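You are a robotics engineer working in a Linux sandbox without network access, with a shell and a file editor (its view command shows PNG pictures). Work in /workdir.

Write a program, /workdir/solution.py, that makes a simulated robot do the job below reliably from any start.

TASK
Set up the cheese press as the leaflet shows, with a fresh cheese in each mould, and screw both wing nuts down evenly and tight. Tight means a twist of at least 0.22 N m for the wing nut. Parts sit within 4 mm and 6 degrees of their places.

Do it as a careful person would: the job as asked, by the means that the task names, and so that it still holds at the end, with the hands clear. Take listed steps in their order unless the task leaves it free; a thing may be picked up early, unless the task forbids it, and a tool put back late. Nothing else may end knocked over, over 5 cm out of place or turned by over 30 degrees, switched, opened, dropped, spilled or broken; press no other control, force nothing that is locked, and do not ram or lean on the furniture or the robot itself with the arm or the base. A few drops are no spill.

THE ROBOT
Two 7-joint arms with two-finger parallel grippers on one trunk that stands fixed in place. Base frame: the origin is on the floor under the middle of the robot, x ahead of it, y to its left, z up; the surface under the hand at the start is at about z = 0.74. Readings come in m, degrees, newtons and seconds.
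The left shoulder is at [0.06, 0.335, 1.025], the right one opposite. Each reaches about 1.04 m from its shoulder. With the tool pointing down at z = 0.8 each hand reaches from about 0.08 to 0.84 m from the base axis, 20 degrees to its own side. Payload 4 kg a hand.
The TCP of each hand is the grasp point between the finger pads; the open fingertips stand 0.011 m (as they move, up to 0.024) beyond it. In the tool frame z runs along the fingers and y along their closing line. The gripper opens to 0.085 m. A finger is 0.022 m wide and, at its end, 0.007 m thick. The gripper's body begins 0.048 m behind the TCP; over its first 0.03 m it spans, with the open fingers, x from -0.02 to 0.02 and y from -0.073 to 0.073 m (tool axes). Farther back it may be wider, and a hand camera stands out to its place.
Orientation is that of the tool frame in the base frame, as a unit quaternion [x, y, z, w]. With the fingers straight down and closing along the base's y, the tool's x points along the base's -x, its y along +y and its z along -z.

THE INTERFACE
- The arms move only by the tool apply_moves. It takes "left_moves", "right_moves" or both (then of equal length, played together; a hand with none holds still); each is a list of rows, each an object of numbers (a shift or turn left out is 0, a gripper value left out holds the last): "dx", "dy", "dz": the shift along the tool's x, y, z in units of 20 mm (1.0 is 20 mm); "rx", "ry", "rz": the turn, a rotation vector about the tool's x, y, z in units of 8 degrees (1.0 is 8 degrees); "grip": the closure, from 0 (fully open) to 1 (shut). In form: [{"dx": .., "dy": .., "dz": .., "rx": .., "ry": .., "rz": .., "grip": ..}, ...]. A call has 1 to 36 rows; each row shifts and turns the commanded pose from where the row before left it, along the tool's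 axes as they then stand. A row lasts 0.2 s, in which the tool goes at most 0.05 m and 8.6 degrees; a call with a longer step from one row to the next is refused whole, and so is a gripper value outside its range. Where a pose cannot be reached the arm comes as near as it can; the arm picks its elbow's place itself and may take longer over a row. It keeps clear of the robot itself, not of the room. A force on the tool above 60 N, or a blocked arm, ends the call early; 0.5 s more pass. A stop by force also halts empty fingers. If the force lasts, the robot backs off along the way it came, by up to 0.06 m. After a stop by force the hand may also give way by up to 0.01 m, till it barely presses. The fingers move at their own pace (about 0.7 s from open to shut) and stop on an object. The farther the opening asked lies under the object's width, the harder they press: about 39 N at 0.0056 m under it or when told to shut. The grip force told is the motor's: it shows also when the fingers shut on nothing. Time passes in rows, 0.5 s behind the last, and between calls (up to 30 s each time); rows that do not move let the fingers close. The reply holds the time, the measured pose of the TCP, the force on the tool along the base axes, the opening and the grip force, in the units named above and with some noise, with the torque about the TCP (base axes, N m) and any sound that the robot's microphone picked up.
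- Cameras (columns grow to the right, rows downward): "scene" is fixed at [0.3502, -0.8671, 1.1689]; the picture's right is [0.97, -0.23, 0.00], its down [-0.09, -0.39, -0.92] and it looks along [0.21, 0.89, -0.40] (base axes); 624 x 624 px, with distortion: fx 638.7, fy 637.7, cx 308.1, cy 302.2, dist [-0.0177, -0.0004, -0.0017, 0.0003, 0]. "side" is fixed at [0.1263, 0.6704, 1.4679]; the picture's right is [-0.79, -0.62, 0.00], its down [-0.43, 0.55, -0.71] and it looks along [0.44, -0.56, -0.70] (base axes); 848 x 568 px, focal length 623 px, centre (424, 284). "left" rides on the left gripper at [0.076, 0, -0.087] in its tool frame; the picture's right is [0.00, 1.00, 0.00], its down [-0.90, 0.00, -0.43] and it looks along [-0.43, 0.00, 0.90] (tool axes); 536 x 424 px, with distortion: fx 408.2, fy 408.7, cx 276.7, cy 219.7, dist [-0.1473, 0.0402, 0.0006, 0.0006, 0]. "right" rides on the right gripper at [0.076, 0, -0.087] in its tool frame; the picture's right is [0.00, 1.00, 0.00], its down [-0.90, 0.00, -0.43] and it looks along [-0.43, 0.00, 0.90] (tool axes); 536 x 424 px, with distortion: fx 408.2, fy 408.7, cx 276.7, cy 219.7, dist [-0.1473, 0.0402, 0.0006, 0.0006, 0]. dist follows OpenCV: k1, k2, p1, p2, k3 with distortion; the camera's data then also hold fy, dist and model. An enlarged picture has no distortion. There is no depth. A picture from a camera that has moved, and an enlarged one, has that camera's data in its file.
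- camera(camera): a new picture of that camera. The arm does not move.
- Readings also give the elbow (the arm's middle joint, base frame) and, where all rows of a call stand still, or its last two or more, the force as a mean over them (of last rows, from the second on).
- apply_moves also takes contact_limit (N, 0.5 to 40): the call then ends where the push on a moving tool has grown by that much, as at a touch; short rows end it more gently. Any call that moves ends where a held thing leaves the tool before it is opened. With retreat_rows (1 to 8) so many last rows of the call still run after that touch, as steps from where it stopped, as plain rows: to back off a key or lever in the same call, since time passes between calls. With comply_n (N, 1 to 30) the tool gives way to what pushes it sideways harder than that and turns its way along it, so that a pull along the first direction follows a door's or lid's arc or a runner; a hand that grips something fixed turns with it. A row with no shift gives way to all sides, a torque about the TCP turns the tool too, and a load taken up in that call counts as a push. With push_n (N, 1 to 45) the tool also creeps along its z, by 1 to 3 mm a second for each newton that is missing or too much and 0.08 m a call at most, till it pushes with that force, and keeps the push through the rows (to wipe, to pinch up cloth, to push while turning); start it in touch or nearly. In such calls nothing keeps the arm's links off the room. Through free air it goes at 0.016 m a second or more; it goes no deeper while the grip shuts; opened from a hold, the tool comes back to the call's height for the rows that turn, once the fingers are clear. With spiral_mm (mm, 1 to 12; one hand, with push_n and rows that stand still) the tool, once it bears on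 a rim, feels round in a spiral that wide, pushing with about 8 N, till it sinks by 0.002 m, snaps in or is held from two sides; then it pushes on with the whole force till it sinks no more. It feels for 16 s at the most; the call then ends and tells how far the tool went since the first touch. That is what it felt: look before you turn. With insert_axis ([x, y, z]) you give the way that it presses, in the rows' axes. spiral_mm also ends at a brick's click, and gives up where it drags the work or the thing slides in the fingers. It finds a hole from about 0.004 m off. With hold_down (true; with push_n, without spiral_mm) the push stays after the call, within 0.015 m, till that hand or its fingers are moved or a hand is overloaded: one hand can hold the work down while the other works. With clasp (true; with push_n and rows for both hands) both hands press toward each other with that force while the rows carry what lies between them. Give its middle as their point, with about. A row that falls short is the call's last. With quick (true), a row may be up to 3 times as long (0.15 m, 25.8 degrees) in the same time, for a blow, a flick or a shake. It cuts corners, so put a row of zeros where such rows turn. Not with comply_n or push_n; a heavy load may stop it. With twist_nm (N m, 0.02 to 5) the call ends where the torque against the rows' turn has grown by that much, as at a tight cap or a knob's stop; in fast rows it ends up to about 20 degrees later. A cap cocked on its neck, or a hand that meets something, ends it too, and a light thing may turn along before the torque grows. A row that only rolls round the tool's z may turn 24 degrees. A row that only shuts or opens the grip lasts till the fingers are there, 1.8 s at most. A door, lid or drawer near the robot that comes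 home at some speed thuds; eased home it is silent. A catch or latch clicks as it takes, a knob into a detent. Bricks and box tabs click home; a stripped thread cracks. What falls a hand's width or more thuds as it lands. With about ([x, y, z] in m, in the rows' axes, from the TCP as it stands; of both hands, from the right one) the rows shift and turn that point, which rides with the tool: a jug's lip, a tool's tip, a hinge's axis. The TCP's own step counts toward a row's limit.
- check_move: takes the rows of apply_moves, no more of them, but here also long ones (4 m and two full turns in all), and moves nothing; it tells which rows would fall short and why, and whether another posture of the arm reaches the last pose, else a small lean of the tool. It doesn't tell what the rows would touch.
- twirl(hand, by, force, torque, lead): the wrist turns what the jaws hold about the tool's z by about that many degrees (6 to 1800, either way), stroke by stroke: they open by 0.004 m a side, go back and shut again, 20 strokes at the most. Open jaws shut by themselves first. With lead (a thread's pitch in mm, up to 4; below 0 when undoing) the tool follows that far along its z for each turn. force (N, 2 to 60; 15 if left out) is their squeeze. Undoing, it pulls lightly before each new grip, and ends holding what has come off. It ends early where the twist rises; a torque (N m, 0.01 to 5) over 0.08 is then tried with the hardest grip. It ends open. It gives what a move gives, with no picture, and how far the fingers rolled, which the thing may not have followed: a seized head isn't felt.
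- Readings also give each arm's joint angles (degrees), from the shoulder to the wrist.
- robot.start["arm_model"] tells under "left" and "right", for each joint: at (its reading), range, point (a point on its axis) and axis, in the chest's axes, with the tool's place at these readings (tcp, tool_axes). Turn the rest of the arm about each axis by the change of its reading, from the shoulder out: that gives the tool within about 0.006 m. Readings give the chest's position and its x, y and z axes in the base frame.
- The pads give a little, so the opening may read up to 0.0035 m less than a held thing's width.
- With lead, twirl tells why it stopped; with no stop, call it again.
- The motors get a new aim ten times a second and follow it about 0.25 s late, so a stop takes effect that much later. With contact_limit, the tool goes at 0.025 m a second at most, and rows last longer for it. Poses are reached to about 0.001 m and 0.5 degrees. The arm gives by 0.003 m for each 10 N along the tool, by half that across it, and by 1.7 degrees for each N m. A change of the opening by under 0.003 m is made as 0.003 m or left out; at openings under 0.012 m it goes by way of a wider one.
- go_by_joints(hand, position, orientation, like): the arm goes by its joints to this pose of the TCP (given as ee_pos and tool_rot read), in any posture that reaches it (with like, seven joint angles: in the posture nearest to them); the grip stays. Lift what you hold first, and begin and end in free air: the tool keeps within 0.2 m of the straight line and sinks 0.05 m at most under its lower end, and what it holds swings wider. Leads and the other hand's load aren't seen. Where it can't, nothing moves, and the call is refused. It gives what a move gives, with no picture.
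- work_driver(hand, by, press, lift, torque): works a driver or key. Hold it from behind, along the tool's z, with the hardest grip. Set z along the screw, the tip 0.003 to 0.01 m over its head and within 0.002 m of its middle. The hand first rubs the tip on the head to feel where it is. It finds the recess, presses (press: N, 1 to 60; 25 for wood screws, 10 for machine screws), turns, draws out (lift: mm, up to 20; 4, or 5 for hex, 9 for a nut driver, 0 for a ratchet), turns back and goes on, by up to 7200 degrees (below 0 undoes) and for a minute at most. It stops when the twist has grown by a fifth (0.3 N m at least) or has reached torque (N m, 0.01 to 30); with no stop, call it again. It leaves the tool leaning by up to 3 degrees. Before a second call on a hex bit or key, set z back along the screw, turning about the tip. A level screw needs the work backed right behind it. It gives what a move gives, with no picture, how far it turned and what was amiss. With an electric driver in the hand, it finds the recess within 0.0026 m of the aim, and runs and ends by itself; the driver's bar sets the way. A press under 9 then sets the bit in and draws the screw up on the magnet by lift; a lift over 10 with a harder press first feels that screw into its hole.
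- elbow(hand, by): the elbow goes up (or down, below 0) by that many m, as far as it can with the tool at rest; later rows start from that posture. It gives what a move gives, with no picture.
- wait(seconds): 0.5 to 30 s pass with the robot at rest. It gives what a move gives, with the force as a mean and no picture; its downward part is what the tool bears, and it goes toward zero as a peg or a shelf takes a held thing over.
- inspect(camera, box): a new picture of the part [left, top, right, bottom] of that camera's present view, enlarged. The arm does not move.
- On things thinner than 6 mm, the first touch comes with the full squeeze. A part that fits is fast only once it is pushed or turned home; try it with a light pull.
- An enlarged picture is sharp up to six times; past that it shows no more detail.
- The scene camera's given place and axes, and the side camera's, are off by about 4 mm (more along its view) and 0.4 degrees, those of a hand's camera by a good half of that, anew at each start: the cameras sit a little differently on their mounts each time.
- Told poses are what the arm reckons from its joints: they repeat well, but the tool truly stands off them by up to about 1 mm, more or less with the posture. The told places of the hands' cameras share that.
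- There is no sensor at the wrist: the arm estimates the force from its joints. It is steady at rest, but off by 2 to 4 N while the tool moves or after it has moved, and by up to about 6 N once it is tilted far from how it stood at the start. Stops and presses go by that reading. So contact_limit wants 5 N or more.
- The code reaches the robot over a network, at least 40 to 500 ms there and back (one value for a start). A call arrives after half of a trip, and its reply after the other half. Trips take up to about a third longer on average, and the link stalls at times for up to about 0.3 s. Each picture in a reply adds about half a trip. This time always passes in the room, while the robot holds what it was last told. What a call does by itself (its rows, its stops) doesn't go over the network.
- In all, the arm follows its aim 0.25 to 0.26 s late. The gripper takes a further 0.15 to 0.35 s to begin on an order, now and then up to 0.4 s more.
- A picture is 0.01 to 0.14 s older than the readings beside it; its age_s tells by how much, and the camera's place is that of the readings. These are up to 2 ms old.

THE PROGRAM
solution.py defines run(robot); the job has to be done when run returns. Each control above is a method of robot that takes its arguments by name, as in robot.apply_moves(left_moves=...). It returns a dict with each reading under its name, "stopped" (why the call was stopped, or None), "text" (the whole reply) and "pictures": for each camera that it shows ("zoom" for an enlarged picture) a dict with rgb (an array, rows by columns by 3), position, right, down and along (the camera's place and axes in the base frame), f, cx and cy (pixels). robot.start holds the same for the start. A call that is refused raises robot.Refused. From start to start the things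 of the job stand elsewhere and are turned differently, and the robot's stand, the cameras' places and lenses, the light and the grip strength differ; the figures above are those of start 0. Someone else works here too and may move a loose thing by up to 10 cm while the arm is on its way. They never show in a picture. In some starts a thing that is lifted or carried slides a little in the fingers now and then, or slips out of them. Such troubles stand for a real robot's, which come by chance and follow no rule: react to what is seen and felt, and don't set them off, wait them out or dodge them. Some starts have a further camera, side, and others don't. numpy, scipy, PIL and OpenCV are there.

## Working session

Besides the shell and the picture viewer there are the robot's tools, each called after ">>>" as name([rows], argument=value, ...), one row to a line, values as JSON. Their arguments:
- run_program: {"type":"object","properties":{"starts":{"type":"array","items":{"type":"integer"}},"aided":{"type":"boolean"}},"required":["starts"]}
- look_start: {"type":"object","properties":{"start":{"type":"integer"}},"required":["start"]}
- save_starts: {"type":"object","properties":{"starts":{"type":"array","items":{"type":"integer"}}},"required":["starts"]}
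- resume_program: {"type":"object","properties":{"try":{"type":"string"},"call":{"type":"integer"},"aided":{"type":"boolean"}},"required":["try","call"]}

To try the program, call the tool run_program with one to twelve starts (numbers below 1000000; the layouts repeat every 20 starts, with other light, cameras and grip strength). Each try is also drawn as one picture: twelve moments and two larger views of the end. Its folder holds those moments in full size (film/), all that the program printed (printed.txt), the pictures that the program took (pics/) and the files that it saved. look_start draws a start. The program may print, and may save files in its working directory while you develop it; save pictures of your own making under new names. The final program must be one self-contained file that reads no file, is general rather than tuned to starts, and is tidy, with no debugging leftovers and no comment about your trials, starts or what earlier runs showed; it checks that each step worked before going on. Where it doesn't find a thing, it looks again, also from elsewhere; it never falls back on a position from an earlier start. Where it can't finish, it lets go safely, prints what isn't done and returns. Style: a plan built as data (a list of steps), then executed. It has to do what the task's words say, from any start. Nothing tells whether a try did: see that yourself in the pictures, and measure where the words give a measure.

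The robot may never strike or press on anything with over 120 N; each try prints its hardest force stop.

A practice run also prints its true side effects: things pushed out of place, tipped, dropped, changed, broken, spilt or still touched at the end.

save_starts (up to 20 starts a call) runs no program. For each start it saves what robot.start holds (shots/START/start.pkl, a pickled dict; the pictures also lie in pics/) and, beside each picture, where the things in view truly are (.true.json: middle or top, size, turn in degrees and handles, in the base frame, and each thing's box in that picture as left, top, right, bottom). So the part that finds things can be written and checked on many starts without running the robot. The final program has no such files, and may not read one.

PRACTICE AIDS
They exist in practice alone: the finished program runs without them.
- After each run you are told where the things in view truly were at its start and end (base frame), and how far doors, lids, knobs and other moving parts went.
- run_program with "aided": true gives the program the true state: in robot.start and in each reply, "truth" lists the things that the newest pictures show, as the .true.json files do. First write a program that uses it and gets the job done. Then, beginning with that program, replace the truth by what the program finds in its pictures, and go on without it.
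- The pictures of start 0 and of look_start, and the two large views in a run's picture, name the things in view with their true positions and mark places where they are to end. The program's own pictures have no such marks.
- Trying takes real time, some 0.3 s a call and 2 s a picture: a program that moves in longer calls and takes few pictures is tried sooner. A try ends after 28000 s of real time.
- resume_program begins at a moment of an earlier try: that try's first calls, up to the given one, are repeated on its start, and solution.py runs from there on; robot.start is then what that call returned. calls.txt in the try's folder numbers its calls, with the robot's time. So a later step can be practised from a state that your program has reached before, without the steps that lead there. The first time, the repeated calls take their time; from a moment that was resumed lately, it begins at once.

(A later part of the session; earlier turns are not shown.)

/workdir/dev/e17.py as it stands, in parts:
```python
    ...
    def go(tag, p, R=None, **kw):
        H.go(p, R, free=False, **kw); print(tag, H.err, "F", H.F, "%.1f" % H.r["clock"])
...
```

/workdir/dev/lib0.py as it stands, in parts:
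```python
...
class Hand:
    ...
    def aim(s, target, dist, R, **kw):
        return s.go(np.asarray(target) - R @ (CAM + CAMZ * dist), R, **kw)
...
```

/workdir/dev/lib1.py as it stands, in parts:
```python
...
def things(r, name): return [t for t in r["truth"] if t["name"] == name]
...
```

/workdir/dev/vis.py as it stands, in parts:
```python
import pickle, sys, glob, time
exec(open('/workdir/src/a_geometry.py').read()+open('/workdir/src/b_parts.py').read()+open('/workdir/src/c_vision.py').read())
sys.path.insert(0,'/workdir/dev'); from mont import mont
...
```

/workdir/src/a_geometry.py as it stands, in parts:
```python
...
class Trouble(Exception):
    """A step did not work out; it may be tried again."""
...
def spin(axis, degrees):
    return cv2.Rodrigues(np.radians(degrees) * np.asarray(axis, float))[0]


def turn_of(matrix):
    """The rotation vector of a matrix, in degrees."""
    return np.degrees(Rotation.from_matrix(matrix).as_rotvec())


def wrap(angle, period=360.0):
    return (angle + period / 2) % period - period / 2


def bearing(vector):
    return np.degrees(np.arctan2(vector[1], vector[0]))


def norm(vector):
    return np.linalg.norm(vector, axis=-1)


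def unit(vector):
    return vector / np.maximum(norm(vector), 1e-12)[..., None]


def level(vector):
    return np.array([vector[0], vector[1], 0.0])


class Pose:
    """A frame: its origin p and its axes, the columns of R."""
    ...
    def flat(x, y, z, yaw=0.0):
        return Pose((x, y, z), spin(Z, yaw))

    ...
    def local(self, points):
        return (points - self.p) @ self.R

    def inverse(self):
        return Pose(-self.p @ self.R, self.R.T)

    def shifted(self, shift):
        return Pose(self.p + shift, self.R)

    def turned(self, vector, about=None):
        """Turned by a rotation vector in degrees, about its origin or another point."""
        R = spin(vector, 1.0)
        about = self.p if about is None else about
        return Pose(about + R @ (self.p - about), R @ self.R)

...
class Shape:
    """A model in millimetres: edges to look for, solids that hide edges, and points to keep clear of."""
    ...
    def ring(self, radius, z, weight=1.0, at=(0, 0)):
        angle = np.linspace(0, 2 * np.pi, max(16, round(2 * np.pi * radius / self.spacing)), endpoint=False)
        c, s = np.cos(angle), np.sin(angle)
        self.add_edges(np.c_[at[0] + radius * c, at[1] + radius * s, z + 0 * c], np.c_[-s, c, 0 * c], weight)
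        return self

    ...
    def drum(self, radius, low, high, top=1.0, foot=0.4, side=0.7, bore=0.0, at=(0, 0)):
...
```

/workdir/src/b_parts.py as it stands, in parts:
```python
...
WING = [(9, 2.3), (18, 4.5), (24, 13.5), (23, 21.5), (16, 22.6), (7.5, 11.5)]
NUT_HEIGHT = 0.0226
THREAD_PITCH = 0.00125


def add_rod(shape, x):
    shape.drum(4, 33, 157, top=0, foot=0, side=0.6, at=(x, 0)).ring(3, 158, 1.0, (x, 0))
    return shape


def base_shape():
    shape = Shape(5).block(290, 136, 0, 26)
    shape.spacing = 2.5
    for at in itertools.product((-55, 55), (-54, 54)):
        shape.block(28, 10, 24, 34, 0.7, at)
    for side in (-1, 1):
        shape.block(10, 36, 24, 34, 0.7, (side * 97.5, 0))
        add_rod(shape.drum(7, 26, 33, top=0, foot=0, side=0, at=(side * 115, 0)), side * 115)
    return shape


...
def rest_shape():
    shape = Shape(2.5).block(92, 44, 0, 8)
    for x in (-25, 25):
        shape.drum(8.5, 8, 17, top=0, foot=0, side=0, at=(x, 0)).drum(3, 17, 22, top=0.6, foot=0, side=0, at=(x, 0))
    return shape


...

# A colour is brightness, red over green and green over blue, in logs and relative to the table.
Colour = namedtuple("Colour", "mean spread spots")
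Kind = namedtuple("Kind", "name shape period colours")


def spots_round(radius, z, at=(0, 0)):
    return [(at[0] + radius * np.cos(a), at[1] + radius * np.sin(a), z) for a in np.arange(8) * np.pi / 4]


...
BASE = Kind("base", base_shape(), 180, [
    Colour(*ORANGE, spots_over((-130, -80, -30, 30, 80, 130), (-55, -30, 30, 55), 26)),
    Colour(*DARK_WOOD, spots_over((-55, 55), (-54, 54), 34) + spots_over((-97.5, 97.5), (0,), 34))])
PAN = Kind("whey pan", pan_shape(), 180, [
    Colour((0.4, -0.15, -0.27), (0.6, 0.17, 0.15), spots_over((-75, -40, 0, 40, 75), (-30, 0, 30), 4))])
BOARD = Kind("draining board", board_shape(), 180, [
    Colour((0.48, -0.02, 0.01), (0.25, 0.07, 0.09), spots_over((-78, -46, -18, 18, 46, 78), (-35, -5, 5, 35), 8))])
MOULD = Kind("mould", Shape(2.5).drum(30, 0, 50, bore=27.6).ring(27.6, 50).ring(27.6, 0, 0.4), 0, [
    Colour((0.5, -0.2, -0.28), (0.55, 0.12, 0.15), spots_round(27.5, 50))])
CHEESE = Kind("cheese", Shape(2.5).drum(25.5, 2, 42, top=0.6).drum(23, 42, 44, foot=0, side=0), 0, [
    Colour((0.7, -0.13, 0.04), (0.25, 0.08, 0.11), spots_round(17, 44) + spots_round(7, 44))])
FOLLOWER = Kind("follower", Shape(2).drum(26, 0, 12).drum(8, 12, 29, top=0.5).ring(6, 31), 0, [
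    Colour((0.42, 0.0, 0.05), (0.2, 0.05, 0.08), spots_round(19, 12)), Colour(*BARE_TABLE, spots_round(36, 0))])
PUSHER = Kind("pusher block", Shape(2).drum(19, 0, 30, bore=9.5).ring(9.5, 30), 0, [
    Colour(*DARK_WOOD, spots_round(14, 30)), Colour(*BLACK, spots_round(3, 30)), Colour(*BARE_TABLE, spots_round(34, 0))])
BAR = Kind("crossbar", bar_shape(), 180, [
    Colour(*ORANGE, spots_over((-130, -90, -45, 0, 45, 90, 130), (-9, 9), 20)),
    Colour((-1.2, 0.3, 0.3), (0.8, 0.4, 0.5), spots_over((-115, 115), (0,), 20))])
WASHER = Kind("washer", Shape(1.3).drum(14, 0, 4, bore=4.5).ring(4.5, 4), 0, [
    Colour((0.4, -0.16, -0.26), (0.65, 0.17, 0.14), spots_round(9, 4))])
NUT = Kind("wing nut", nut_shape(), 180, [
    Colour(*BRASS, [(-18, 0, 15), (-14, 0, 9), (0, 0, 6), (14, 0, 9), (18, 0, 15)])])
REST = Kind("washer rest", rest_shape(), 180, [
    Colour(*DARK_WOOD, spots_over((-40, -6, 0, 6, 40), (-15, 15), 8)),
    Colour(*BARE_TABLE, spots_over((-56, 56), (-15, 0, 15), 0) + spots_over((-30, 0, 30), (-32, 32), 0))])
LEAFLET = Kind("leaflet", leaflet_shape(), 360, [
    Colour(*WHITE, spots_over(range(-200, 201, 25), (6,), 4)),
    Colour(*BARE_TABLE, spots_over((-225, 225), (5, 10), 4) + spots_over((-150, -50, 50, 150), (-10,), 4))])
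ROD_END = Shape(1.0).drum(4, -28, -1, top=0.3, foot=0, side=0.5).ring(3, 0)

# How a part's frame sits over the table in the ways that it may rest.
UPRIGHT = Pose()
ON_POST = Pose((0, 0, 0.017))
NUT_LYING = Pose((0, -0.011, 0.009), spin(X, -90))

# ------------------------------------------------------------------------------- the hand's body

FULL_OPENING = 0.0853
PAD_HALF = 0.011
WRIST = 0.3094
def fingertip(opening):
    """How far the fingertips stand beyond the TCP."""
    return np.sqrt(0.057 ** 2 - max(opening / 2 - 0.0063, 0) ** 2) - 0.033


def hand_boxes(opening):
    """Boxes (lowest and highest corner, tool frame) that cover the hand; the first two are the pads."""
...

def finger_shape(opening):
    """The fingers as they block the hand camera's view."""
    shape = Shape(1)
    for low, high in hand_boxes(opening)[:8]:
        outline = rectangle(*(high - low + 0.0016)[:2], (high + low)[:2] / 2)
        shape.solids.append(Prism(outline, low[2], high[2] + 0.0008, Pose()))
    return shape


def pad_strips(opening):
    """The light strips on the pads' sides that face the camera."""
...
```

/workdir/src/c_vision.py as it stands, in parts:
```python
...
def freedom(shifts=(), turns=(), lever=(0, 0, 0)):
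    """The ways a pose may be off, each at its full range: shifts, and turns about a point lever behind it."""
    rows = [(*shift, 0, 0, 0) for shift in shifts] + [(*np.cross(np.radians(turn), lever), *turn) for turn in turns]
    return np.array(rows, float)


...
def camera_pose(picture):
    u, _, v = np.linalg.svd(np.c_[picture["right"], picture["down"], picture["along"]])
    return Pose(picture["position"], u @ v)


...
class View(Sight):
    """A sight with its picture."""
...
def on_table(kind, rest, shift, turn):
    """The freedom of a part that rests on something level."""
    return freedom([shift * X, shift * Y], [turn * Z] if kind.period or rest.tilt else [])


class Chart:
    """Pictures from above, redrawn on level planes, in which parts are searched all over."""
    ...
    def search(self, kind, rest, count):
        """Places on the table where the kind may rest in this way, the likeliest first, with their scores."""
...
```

View /tmp/a10.png

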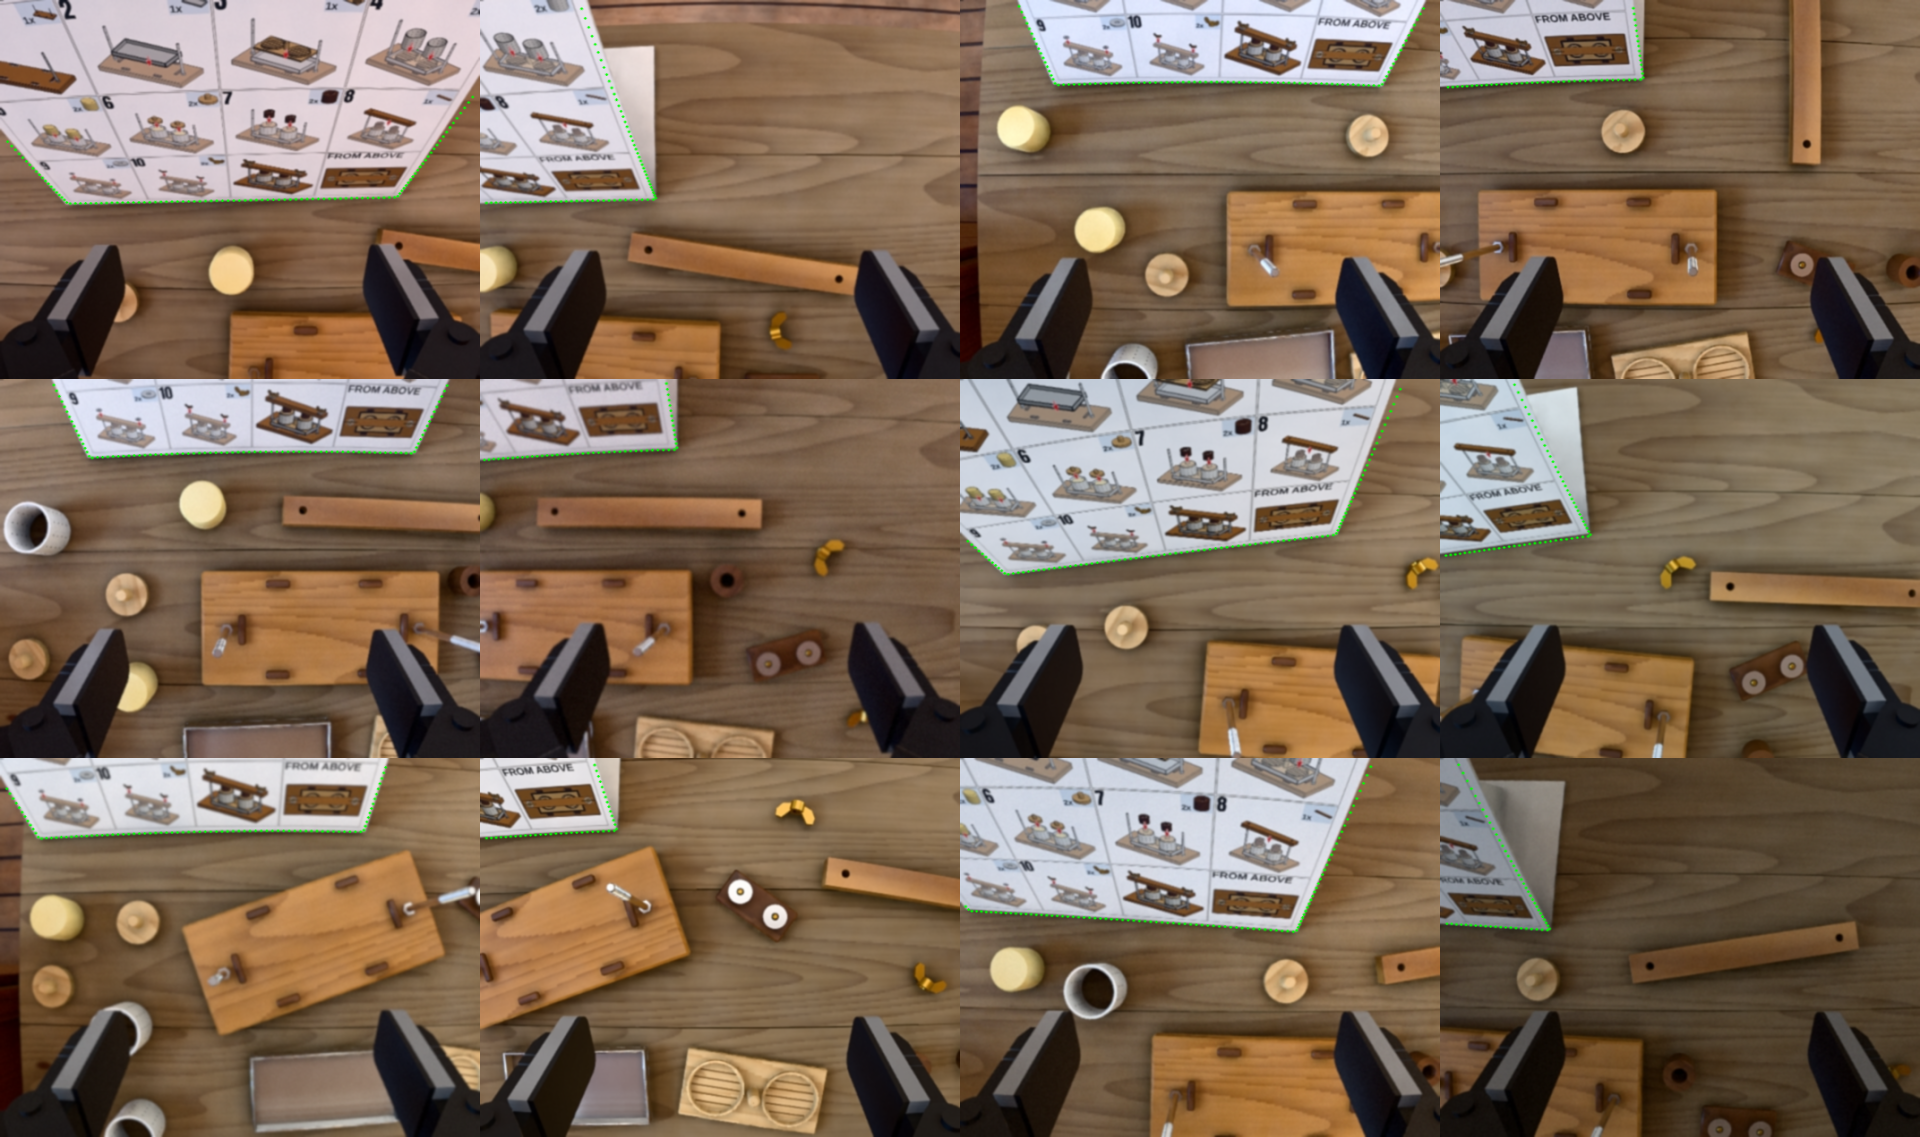

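```bash
cd /workdir && python3 - <<'E'
s=open('src/b_parts.py').read()
s=s.replace('''Kind = namedtuple("Kind", "name shape period colours")
''','''

class Kind:
    """A sort of thing: period is the turn after which it looks the same (0 if round), rests how it may lie."""

    def __init__(self, name, shape, period, colours=(), rests=(UPRIGHT,)):
        self.name, self.shape, self.period, self.colours, self.rests = name, shape, period, colours, rests
''')
a=s.index("# How a part's frame sits"); b=s.index("# ------------------------------------------------------------------------------- the hand's body")
rests=s[a:b]; s=s[:a].rstrip()+"\n\n\n"+s[b:]
s=s.replace("# A colour is brightness",rests.rstrip()+"\n\n# A colour is brightness")
s=s.replace("    Colour((0.4, -0.16, -0.26), (0.65, 0.17, 0.14), spots_round(9, 4))])","    Colour((0.4, -0.16, -0.26), (0.65, 0.17, 0.14), spots_round(9, 4))], (ON_POST, UPRIGHT))")
s=s.replace("(14, 0, 9), (18, 0, 15)])])","(14, 0, 9), (18, 0, 15)])], (NUT_LYING, UPRIGHT))")
a=s.index('REST = Kind("washer rest"'); b=s.index('LEAFLET = Kind(')
s=s[:a]+'REST = Kind("washer rest", rest_shape(), 180)\n'+s[b:]
s=s.replace("ROD_END = Shape(1.0).drum(4, -28, -1, top=0.3, foot=0, side=0.5).ring(3, 0)",'ROD_END = Kind("rod", Shape(0.8).drum(4, -28, -1, top=0.3, foot=0, side=0.5).ring(3, 0), 0)')
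s=s.replace('''def add_rod(shape, x):
    shape.drum(4, 33, 157, top=0, foot=0, side=0.6, at=(x, 0)).ring(3, 158, 1.0, (x, 0))
    return shape


''','')
s=s.replace('''        add_rod(shape.drum(7, 26, 33, top=0, foot=0, side=0, at=(side * 115, 0)), side * 115)
''','''        shape.drum(7, 26, 33, top=0, foot=0, side=0, at=(side * 115, 0))
        shape.drum(4, 33, 157, top=0, foot=0, side=0.6, at=(side * 115, 0)).ring(3, 158, 1.0, (side * 115, 0))
''')
s=s.replace("NUT_HEIGHT = 0.0226\n","")
s=s.replace('''def finger_shape(opening):''','''BOX_MARGINS = np.array([1, 1, 1.5, 1.5, 3, 3, 5, 5, 6, 6, 7, 10, 18]) * MM


def finger_shape(opening):''')
open('src/b_parts.py','w').write(s)
E
cat > src/d_arm.py <<'E'


# ---------------------------------------------------------------------------------------- arms

UPPER_ARM, FOREARM = 0.4208, 0.3143
NEAREST, FARTHEST = 0.29, 0.727
ROW_KEYS = "dx", "dy", "dz", "rx", "ry", "rz"

Load = namedtuple("Load", "thing grip pose")


class Slipped(Trouble):
    """The held part has left the fingers."""


def pointing(yaw, pitch=0.0):
    """The tool pointing down; at yaw 0 its camera is toward the robot, and pitch raises the camera."""
    return spin(Z, yaw) @ spin(Y, pitch) @ np.diag([-1.0, 1.0, -1.0])


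def yaw_and_lean(R):
    lean = unit(np.cross(-Z, R[:, 2])) * np.degrees(np.arccos(np.clip(-R[2, 2], -1, 1)))
    return bearing(-(spin(lean, -1) @ R)[:, 0]), lean


class Hand:
    """One arm with its gripper and camera; aim is the pose that it was last told to hold."""

    def __init__(self, robot, name, side):
        self.robot, self.name, self.side = robot, name, side
        self.shoulder = np.array(robot.start["chest position"]) + (0.06, 0.335 * side, 0)
        self.lens = robot.start["pictures"][name]
        self.load, self.parked = None, False
        self.read(robot.start)
        self.resync()
        self.told_mount = self.mount = self.pose.inverse() @ camera_pose(self.lens)

    def read(self, reply):
        position, turn, self.force, self.torque, self.opening, self.squeeze, joints = (
            np.array(reply[f"{self.name}_{key}"])
            for key in ("ee_pos", "tool_rot", "ft_force", "ft_torque", "grip_width", "finger_force", "joint angles"))
        self.pose, self.wrist_roll = Pose(position, Rotation.from_quat(turn).as_matrix()), -self.side * joints[6]

    def resync(self):
        self.aim, self.landings = self.pose, 1

    def arm(self, pose):
        """The line from the shoulder to the wrist."""
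        return pose.p - WRIST * pose.R[:, 2] - self.shoulder

    def heading(self, pose):
        """The wrist's roll: 0 with the camera away from the shoulder. It cannot pass through 180."""
        return wrap(yaw_and_lean(pose.R)[0] - bearing(self.arm(pose)) - 180)

    def turn_to(self, goal):
        present = self.wrist_roll + wrap(self.heading(self.aim) - self.wrist_roll)
        return self.heading(goal) - present + wrap(bearing(self.arm(goal)) - bearing(self.arm(self.aim)))

    def strain(self, pose):
        """How awkward a pose is for the arm; infinite if it is out of safe reach."""
        arm, heading, across = self.arm(pose), abs(self.heading(pose)), -self.side * pose.p[1]
        reach = norm(arm)
        if not NEAREST + 0.006 < reach < FARTHEST - 0.006 or heading > 150 or across > 0.22 or arm[0] < 0.1:
            return np.inf
        dip = np.degrees(np.arccos((reach ** 2 + FOREARM ** 2 - UPPER_ARM ** 2) / (2 * reach * FOREARM)))
        forearm = spin(unit(np.cross(Z, arm)), dip) @ unit(arm)
        if forearm @ pose.R[:, 2] < -0.34 or pose.R[2, 2] > -0.57:
            return np.inf
        return (heading / 150) ** 4 + max(0, reach - 0.69) / 0.04 + max(0, 0.36 - reach) / 0.1 + 2 * max(0, across)

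    def leaned(self, pose, pivot=None):
        """The pose, leaned just as far as it takes to bring the wrist within reach."""
        for _ in range(25):
            arm = self.arm(pose)
            excess = norm(arm) - np.clip(norm(arm), NEAREST, FARTHEST)
            if abs(excess) < 0.0002:
                break
            pose = pose.turned(-unit(np.cross(Z, arm)) * np.clip(150 * excess, -4, 4), pivot)
        return pose

    def way(self, start, goal, turn=None, step=0.04, swing=7.5):
        """Poses along the straight line, eased at both ends and at most step and swing apart."""
        (yaw, lean), (goal_yaw, goal_lean) = yaw_and_lean(start.R), yaw_and_lean(goal.R)
        turn = wrap(goal_yaw - yaw) if turn is None else turn + wrap(goal_yaw - yaw - turn)

        def at(t):
            R = spin(lean + t * (goal_lean - lean), 1) @ pointing(yaw + t * turn)
            return self.leaned(Pose(start.p + t * (goal.p - start.p), R))

        shares = np.linspace(0, 1, 17)
        poses = [at(t) for t in shares]
        progress = np.cumsum([0] + [max(norm(b.p - a.p) / step, norm(turn_of(a.R.T @ b.R)) / swing, 1e-9)
                                    for a, b in zip(poses, poses[1:])])
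        strides = np.ones(int(progress[-1] + 2) if progress[-1] > 0.5 else 1)
        strides[[0, -1]] = 0.5
        return [at(t) for t in np.interp(np.cumsum(strides) / strides.sum() * progress[-1], progress, shares)]

    def send(self, rows, **limits):
        reply = self.robot.apply_moves(**{self.name + "_moves": rows}, **limits)
        self.read(reply)
        self.parked = False
        stopped = reply["stopped"]
        if stopped:
            self.resync()
            if self.load and "left the tool" in stopped:
                raise Slipped(f"the {self.load.thing.kind.name} slipped out of the fingers")
        return stopped

    def play(self, poses, opening=None, **limits):
        """Goes through the poses; tells whether one of the limits ended the move early."""
        for first in range(0, len(poses), 36):
            part, rows = poses[first:first + 36], []
            for before, after in zip([self.aim] + part, part):
                step = before.inverse() @ after
                values = np.round(np.r_[step.p / 0.02, turn_of(step.R) / 8], 6)
                rows.append({key: float(value) for key, value in zip(ROW_KEYS, values)})
            if opening is not None:
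                rows[0]["grip"] = float(1 - opening / FULL_OPENING)
            stopped = self.send(rows, **limits)
            if stopped and not limits:
                raise Trouble(f"the {self.name} arm stopped: {stopped}")
            if stopped:
                return True
            self.settle_on(part[-1], limits)
        return False

    def settle_on(self, aim, limits):
        """Follows the pose that the arm is holding, which shows in where it lands in free air."""
        self.aim = aim
        off, twist = self.pose.p - aim.p, turn_of(self.pose.R @ aim.R.T)
        if "push_n" in limits:
            self.resync()
        elif norm(off) > 0.006 or norm(twist) > 3:
            self.resync()
            raise Trouble(f"the {self.name} arm fell {norm(off) / MM:.0f} mm short")
        elif not limits:
            self.landings = min(self.landings + 1, 5)
            self.aim = aim.turned(twist / self.landings).shifted(off / self.landings)

    def move(self, goal, step=0.04, **limits):
        return self.play(self.way(self.aim, goal, step=step), **limits)

    def rise(self, height, step=0.012):
        self.move(self.aim.shifted(height * Z), step)

    def feel(self, goal, step=0.004):
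        """Moves gently to the goal; tells how far from it a touch ended the move."""
        return norm(goal.p - self.pose.p) if self.move(goal, step, contact_limit=6) else 0.0

    def roll(self, degrees, pace):
        """The poses of a roll about the tool's own axis, clockwise as seen from above."""
        count = max(1, int(np.ceil(abs(degrees) / pace)))
        return [self.aim @ Pose(R=spin(Z, degrees * n / count)) for n in range(1, count + 1)]

    def open_to(self, opening):
        self.send([{"grip": float(1 - opening / FULL_OPENING)}])

    def in_the_way(self, tool, screens, opening=None):
        fingers = finger_shape(self.opening if opening is None else opening)
        return [(fingers, tool), *screens]

    def look(self, screens=(), box=None):
        """A view from the hand's camera, enlarged if a box is given, and the tool's pose for it."""
        reply = self.robot.inspect(camera=self.name, box=box) if box else self.robot.camera(camera=self.name)
        picture, = reply["pictures"].values()
        tool = camera_pose(picture) @ self.told_mount.inverse()
        return View(picture, tool @ self.mount, self.in_the_way(tool, screens)), tool

    def calibrate(self):
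        """Finds where the camera truly sits from how it sees the hand's own pads."""
        offsets = []
        for opening in (0.045, 0.035, 0.025, 0.04, 0.03):
            self.open_to(opening)
            view, _ = self.look(box=[170, 225, 384, 395])
            view.camera, view.screens = self.told_mount, []
            found = fit([view], pad_strips(self.opening), Pose(), freedom(0.008 * np.eye(3)))
            if found.quality > 0.6:
                offsets.append(found.pose.p)
            if len(offsets) >= 2 and norm(offsets[-1] - offsets[-2]) < 0.0008:
                self.mount = self.told_mount.shifted(-np.mean(offsets[-2:], 0))
                return
        raise Trouble(f"the {self.name} camera does not make out its own fingers")
E
cat > src/e_room.py <<'E'


# ------------------------------------------------------------------------------------ the room

STOCK = [BASE, LEAFLET, BAR, PAN, BOARD] + 2 * [MOULD, CHEESE, FOLLOWER, PUSHER, WASHER, NUT]
CELL = 0.004
CORNER, FAR_CORNER = np.array([0.15, -0.68]), np.array([1.1, 0.68])


class Thing:
    """A thing on the table; its pose is None while it is not known or the thing is in a hand."""

    def __init__(self, kind, pose=None, rest=UPRIGHT):
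        self.kind, self.pose, self.rest = kind, pose, rest
        self.fitted, self.last_seen = False, None

    @property
    def skin(self):
        return self.pose(self.kind.shape.skin)

    def lose(self, near=None):
        self.last_seen, self.pose, self.fitted = self.pose.p if near is None else near, None, False


def levelled(pose, rest):
    """The pose without any roll about a lying part's own axis."""
    if not rest.tilt:
        return pose
    hub = pose(rest.local(rest.p[2] * Z))
    return Pose.flat(hub[0], hub[1], TABLE, bearing(pose.R[:, 2]) - 90) @ rest


def cells(points):
    return np.round((points[..., :2].clip(CORNER, FAR_CORNER - CELL) - CORNER) / CELL).astype(np.int32)


def footprints(clouds):
    """A floor plan with each cloud's convex outline filled in."""
    plan = np.zeros(cells(FAR_CORNER)[::-1] + 1, np.uint8)
    for cloud in clouds:
        cv2.fillConvexPoly(plan, cv2.convexHull(cells(cloud)), 1)
    return plan


def plan_values(plan, points):
    return plan[tuple(cells(points).T[::-1])]


class Room:
    """What is known of the things on the table."""

    def __init__(self):
        self.things = [Thing(kind) for kind in STOCK]
        self.base, self.washer_rest = self.things[0], Thing(REST)
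        self.base.fitted = True
        self.press = {(BASE, 0): self.base}
        self.table = np.zeros((0, 3))
        self.mirages = []

    def known(self, without=()):
        return [thing for thing in (*self.things, self.washer_rest) if thing.pose and thing not in without]

    def loose(self, kind):
        return [thing for thing in self.things if thing.kind is kind and not thing.fitted]

    def screens(self, without=()):
        return [(thing.kind.shape, thing.pose) for thing in self.known(without)]

    def obstacles(self, without=()):
        return Obstacles([thing.skin for thing in self.known(without)], self.table)

    def place(self, thing, pose):
        """Notes a thing's pose; the press moves as a whole, and the washers' rest with a washer on it."""
        move = pose @ thing.pose.inverse()
        if thing.fitted:
            for part in self.press.values():
                part.pose = move @ part.pose
        elif thing.rest is ON_POST and self.washer_rest.pose and norm(pose.p - thing.pose.p) > 0.003:
            self.washer_rest.pose = move @ self.washer_rest.pose
        thing.pose = pose

    def take_stock(self, views, wanted, low=CORNER, high=FAR_CORNER):
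        """Searches views from above for the wanted things, which must not be known at present."""
        chart, finds = Chart(views, low, high), []
        for kind in dict.fromkeys(thing.kind for thing in wanted):
            for rest in kind.rests:
                for score, guess in chart.search(kind, rest, 2 * STOCK.count(kind) + 1):
                    if score > 0.1 and all(k is not kind or norm(p - guess.p) > 0.01 for k, p in self.mirages):
                        found = fit(views, kind.shape, guess, on_table(kind, rest, 0.006, 6), self.screens())
                        finds.append((np.sqrt(score * found.quality), kind, rest, found.pose))
        for score, kind, rest, pose in sorted(finds, key=lambda find: -find[0]):
            missing = [thing for thing in wanted if thing.kind is kind and not thing.pose]
            taken = footprints(thing.skin for thing in self.known([self.washer_rest]))
            if missing and score > 0.33 and plan_values(taken, pose(kind.shape.skin)).mean() < 0.3:
                missing[0].pose, missing[0].rest = pose, rest
        posts = [thing.pose.p for thing in self.loose(WASHER) if thing.pose and thing.rest is ON_POST]
        if len(posts) == 2 and norm(posts[0] - posts[1]) < 0.06:
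            self.washer_rest.pose = Pose.flat(*np.mean(posts, 0)[:2], TABLE, bearing(posts[0] - posts[1]))
        self.note_table()

    def note_table(self):
        """All that lies between the places where parts have been seen is table."""
        points = np.vstack([self.table] + [thing.skin for thing in self.known() if thing.kind is not LEAFLET])
        if len(points):
            self.table = points[cv2.convexHull(points[:, :2].astype(np.float32), returnPoints=False).ravel()]

    def free_spots(self, thing, rest):
        """Lists of poses in which the thing could be set down, one list for each place, the best place first."""
        others = footprints(other.skin for other in self.known([thing]))
        gaps = cv2.distanceTransform(1 - others, cv2.DIST_L2, 3) * CELL * footprints([self.table])
        skin = thing.kind.shape.skin[::3]
        period = 360 if rest.tilt else thing.kind.period
        spots = []
        for x, y in itertools.product(np.arange(0.28, 0.7, 0.025), np.arange(-0.35, 0.36, 0.05)):
            poses = [Pose.flat(x, y, TABLE, yaw) @ rest for yaw in range(0, period or 1, 30)]
            rooms = [plan_values(gaps, pose(skin)).min() for pose in poses]
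            if max(rooms) > 0.012:
                merit = min(max(rooms), 0.07) - 0.08 * np.hypot(x - 0.42, y)
                spots.append((merit, [pose for pose, room in zip(poses, rooms) if room > 0.012]))
        return [poses for _, poses in sorted(spots, key=lambda spot: -spot[0])]


class Obstacles:
    """Points that a hand has to keep clear of, with the table and whatever stands to both sides of the parts."""

    def __init__(self, clouds, table):
        self.points = np.vstack([np.zeros((0, 3))] + clouds)
        self.sides = (table[:, 1].min() - 0.1, table[:, 1].max() + 0.08) if len(table) else (-1.0, 1.0)

    def gaps(self, tool, boxes, floor=TABLE):
        """For each box riding on the tool, how far it is from the nearest obstacle."""
        centres, halves = tool(boxes.mean(1)), (boxes[:, 1] - boxes[:, 0]) / 2 @ np.abs(tool.R.T)
        lows, highs = centres - halves, centres + halves
        beside = np.minimum(lows[:, 1] - self.sides[0], self.sides[1] - highs[:, 1])
        gaps = np.minimum(lows[:, 2] - floor, np.maximum(beside, lows[:, 2] - TABLE - 0.24))
        near = ((self.points > lows.min(0) - 0.035) & (self.points < highs.max(0) + 0.035)).all(1)
        if near.any():
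            points = tool.local(self.points[near])[:, None]
            gaps = np.minimum(gaps, np.maximum(boxes[:, 0] - points, points - boxes[:, 1]).max(2).min(0))
        return gaps

    def squeeze(self, tool, opening):
        """How cramped the empty hand is at a pose; infinite if it may touch something."""
        spare = self.gaps(tool, hand_boxes(opening)) - BOX_MARGINS
        return np.inf if spare.min() < 0 else 0.5 * ((1 - spare / 0.012).clip(0) ** 2)[::2].sum()
E
cat > src/f_planner.py <<'E'


# ------------------------------------------------------------------------------ grips and carries

# Widths between the pads: of the part, on the way to it, as asked for when holding, and to let go.
Jaws = namedtuple("Jaws", "width opening squeeze release")
# The tool's pose in the part's frame, the point it pinches, and whether the part can be fitted from this grip.
Grip = namedtuple("Grip", "tool point jaws roll cost fine")
# A pose to bring a part to: how high it starts to go in, how far above it it is let go, and its turn on the way in.
Goal = namedtuple("Goal", "pose rest entry drop swing fine", defaults=(0.0, 0.0, 0.0, False))
Carry = namedtuple("Carry", "cost hand thing grip pick goal")

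APPROACH = 0.038
JAWS = {kind: Jaws(*np.array(widths) * MM) for kind, widths in {
    PAN: (2, 25, 0, 20), BOARD: (14, 35, 0, 30), MOULD: (60, 80, 0, 70), CHEESE: (51, 72, 49.4, 62),
    FOLLOWER: (16, 35, 0, 28), PUSHER: (38, 58, 0, 50), BAR: (34, 50, 0, 46), WASHER: (28, 44, 0, 38),
    NUT: (48, 64, 0, 60)}.items()}


def pinches(point, yaws, floor, jaws, rest=UPRIGHT, rolls=(0,), cost=0.0, fine=True):
    """Grips on a point of a resting part, in millimetres, with the pads' lowest corner at the height floor."""
    point = np.array(point) * MM
    for yaw, pitch, roll in itertools.product(yaws, (0, 10, -10, 20, -20, 30, -30), rolls):
        R = pointing(yaw, pitch)
        depth = (point[2] - floor * MM - PAD_HALF * abs(R[2, 0])) / -R[2, 2]
        tool = rest.inverse() @ Pose(point + (depth - fingertip(jaws.width)) * R[:, 2], R)
        awkward = cost + 0.04 * abs(pitch) + 0.02 * max(0, -pitch) + 0.1 * abs(roll)
        yield Grip(tool, rest.local(point), jaws, roll, awkward, fine and abs(pitch) <= 20)


def bar_grips():
    for side, (offset, cost) in itertools.product((-1, 1), ((50, 0.0), (70, 0.8), (100, 1.5))):
        point, yaw = (side * offset, 0, 11), 90 + 90 * side
        yield from pinches(point, [yaw], 3, JAWS[BAR], UPRIGHT, (0, 6, -6, 12, -12, 18, -18), cost, offset < 80)
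        yield from pinches(point, [yaw + 180], 3, JAWS[BAR], cost=cost + 0.5, fine=False)


def lying_nut_grips():
    """From above, to move the nut, and slanted from its wings' side, to tip it onto its foot."""
    yield from pinches((0, 2.5, 9), (90, 270), 1.5, JAWS[NUT], NUT_LYING, fine=False)
    yield from pinches((0, -3, 9), (0, 180), 1.5, Jaws(0.0155, 0.036, 0.0, 0.03), NUT_LYING, cost=2.0, fine=False)
    R, point = pointing(90, 50), np.array([0, 0.0025, 0.009])
    tool = Pose(point - R @ (-0.005, 0, fingertip(0.048) - 0.0045), R)
    yield Grip(NUT_LYING.inverse() @ tool, NUT_LYING.local(point), JAWS[NUT], 0, 0.0, False)


GRIPS = {key: sorted(grips, key=lambda grip: grip.cost) for key, grips in {
    (PAN, UPRIGHT): [*pinches((20, 46, 13), [180], 7, JAWS[PAN]), *pinches((-20, 46, 13), [0], 7, JAWS[PAN])],
    (BOARD, UPRIGHT): pinches((0, 0, 26), range(0, 180, 30), 17, JAWS[BOARD]),
    (MOULD, UPRIGHT): pinches((0, 0, 38), [0], 25, JAWS[MOULD]),
    (CHEESE, UPRIGHT): pinches((0, 0, 37), [0], 29, JAWS[CHEESE]),
    (FOLLOWER, UPRIGHT): pinches((0, 0, 23), [0], 15, JAWS[FOLLOWER]),
    (PUSHER, UPRIGHT): pinches((0, 0, 20), [0], 10, JAWS[PUSHER]),
    (BAR, UPRIGHT): bar_grips(),
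    (WASHER, ON_POST): pinches((0, 0, 2), [0], -4, JAWS[WASHER]),
    (WASHER, UPRIGHT): pinches((0, 0, 2.5), [0], 1.1, JAWS[WASHER]),
    (NUT, UPRIGHT): pinches((0, 0, 14), [90], 5, JAWS[NUT]),
    (NUT, NUT_LYING): lying_nut_grips()}.items()}


def look_alikes(kind, pose, rest):
    """The poses in which a part looks the same as in this one."""
    return [pose] if rest.tilt else [pose @ Pose(R=spin(Z, yaw)) for yaw in range(0, 360, kind.period or 15)]


def picking_pose(grip, part):
    """A rolled hand comes in a little higher, and the part lines up with its pads as they shut."""
    tool = part @ grip.tool
    lift = abs(np.sin(np.radians(grip.roll))) * (grip.jaws.opening / 2 + 0.007)
    return tool.turned(grip.roll * unit(level(tool.R[:, 0])), part(grip.point)).shifted(lift * Z)


def resting_pose(goal, held):
    """The tool's pose that brings a part, held at this pose, to where it is let go."""
    return (goal.pose @ held.inverse()).shifted(goal.drop * Z)


class Planner:
    """Chooses hand, grip and goal for one thing, by way of free spots on the table if need be."""

    def __init__(self, room, hands, thing, failures):
        self.room, self.hands, self.thing, self.failures = room, hands, thing, failures
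        self.obstacles = room.obstacles([thing])

    def cost_of(self, hand, tools, opening, rises):
        cost = max(hand.strain(tool) for tool in tools)
        if cost < np.inf:
            cost += max(self.obstacles.squeeze(tool, opening) for tool in tools)
        if cost < np.inf:
            cost += max(self.obstacles.squeeze(tools[0].shifted(rise * Z), opening) for rise in rises) / 2
        return cost + sum(norm(tools[0].p - failed.p) < 0.03 and norm(turn_of(tools[0].R.T @ failed.R)) < 25
                          for failed in self.failures)

    def best_pick(self, hand, grip, pose, rest):
        options = []
        for part in look_alikes(self.thing.kind, pose, rest):
            tool = picking_pose(grip, part)
            tools = [tool, tool @ Pose(-APPROACH * Z)]
            options.append((self.cost_of(hand, tools, grip.jaws.opening, (0.02, 0.05, 0.08, 0.12)), part))
        return min(options, key=lambda option: option[0])

    def best_goal(self, hand, grip, held, goals):
        options = [(np.inf, None)]
        for goal in goals:
            for pose in look_alikes(self.thing.kind, goal.pose, goal.rest) if grip.fine or not goal.fine else ():
                choice = goal._replace(pose=pose)
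                tool = resting_pose(choice, held)
                tools = [tool, tool.shifted((goal.entry + 0.008) * Z)]
                tools += [tool.turned(-share * goal.swing * Z, pose.p) for share in (0.5, 1) if goal.swing]
                options.append((self.cost_of(hand, tools, grip.jaws.release, (0.03, 0.06, 0.1)), choice))
        return min(options, key=lambda option: option[0])

    def best_carry(self, pose, rest, goals, memory):
        """The cheapest single carry from a pose to one of the goals; memory keeps what the goals cost."""
        best = Carry(np.inf, *[None] * 5)
        for grip, hand in itertools.product(GRIPS[self.thing.kind, rest], self.hands):
            key = hand, grip.tool.p.tobytes(), grip.tool.R.tobytes(), grip.fine
            if grip.cost >= best.cost or memory.get(key, [0])[0] + grip.cost >= best.cost:
                continue
            cost, part = self.best_pick(hand, grip, pose, rest)
            if grip.cost + cost < best.cost:
                if key not in memory:
                    memory[key] = self.best_goal(hand, grip, grip.tool.inverse(), goals)
                if grip.cost + cost + memory[key][0] < best.cost:
                    best = Carry(grip.cost + cost + memory[key][0], hand, self.thing, grip, part, memory[key][1])
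        return best

    def stepping_stones(self, goals, rest, limit):
        """Free spots from which one carry leads to one of the goals."""
        stones, memory, places = [], {}, 0
        for poses in self.room.free_spots(self.thing, rest)[:40]:
            good = [Goal(pose, rest) for pose in poses if self.best_carry(pose, rest, goals, memory).cost < limit]
            stones, places = stones + good, places + bool(good)
            if places == 5:
                break
        return stones

    def next_carry(self, seat):
        """The first of the fewest carries that bring the thing to its seat, with easy ones preferred."""
        thing = self.thing
        for limit in (3.5, 6.0, np.inf):
            goals = [seat]
            for rest in (UPRIGHT, thing.rest if thing.rest.tilt else None, None):
                carry = self.best_carry(thing.pose, thing.rest, goals, {})
                if carry.cost < limit:
                    return carry._replace(cost=carry.cost + 10 * (not carry.goal.fine) + 10 * bool(carry.goal.rest.tilt))
                if rest is None:
                    break
                goals = self.stepping_stones(goals, rest, limit)
        return None
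E
python3 -c "
exec(''.join(open(f'src/{n}').read() for n in sorted(__import__('os').listdir('src'))))
print({(k[0].name,k[1].tilt):len(v) for k,v in GRIPS.items()})"
```

```text
{('whey pan', np.float64(0.0)): 14, ('draining board', np.float64(0.0)): 42, ('mould', np.float64(0.0)): 7, ('cheese', np.float64(0.0)): 7, ('follower', np.float64(0.0)): 7, ('pusher block', np.float64(0.0)): 7, ('crossbar', np.float64(0.0)): 336, ('washer', np.float64(0.0)): 7, ('wing nut', np.float64(0.0)): 7, ('wing nut', np.float64(90.0)): 29}
```

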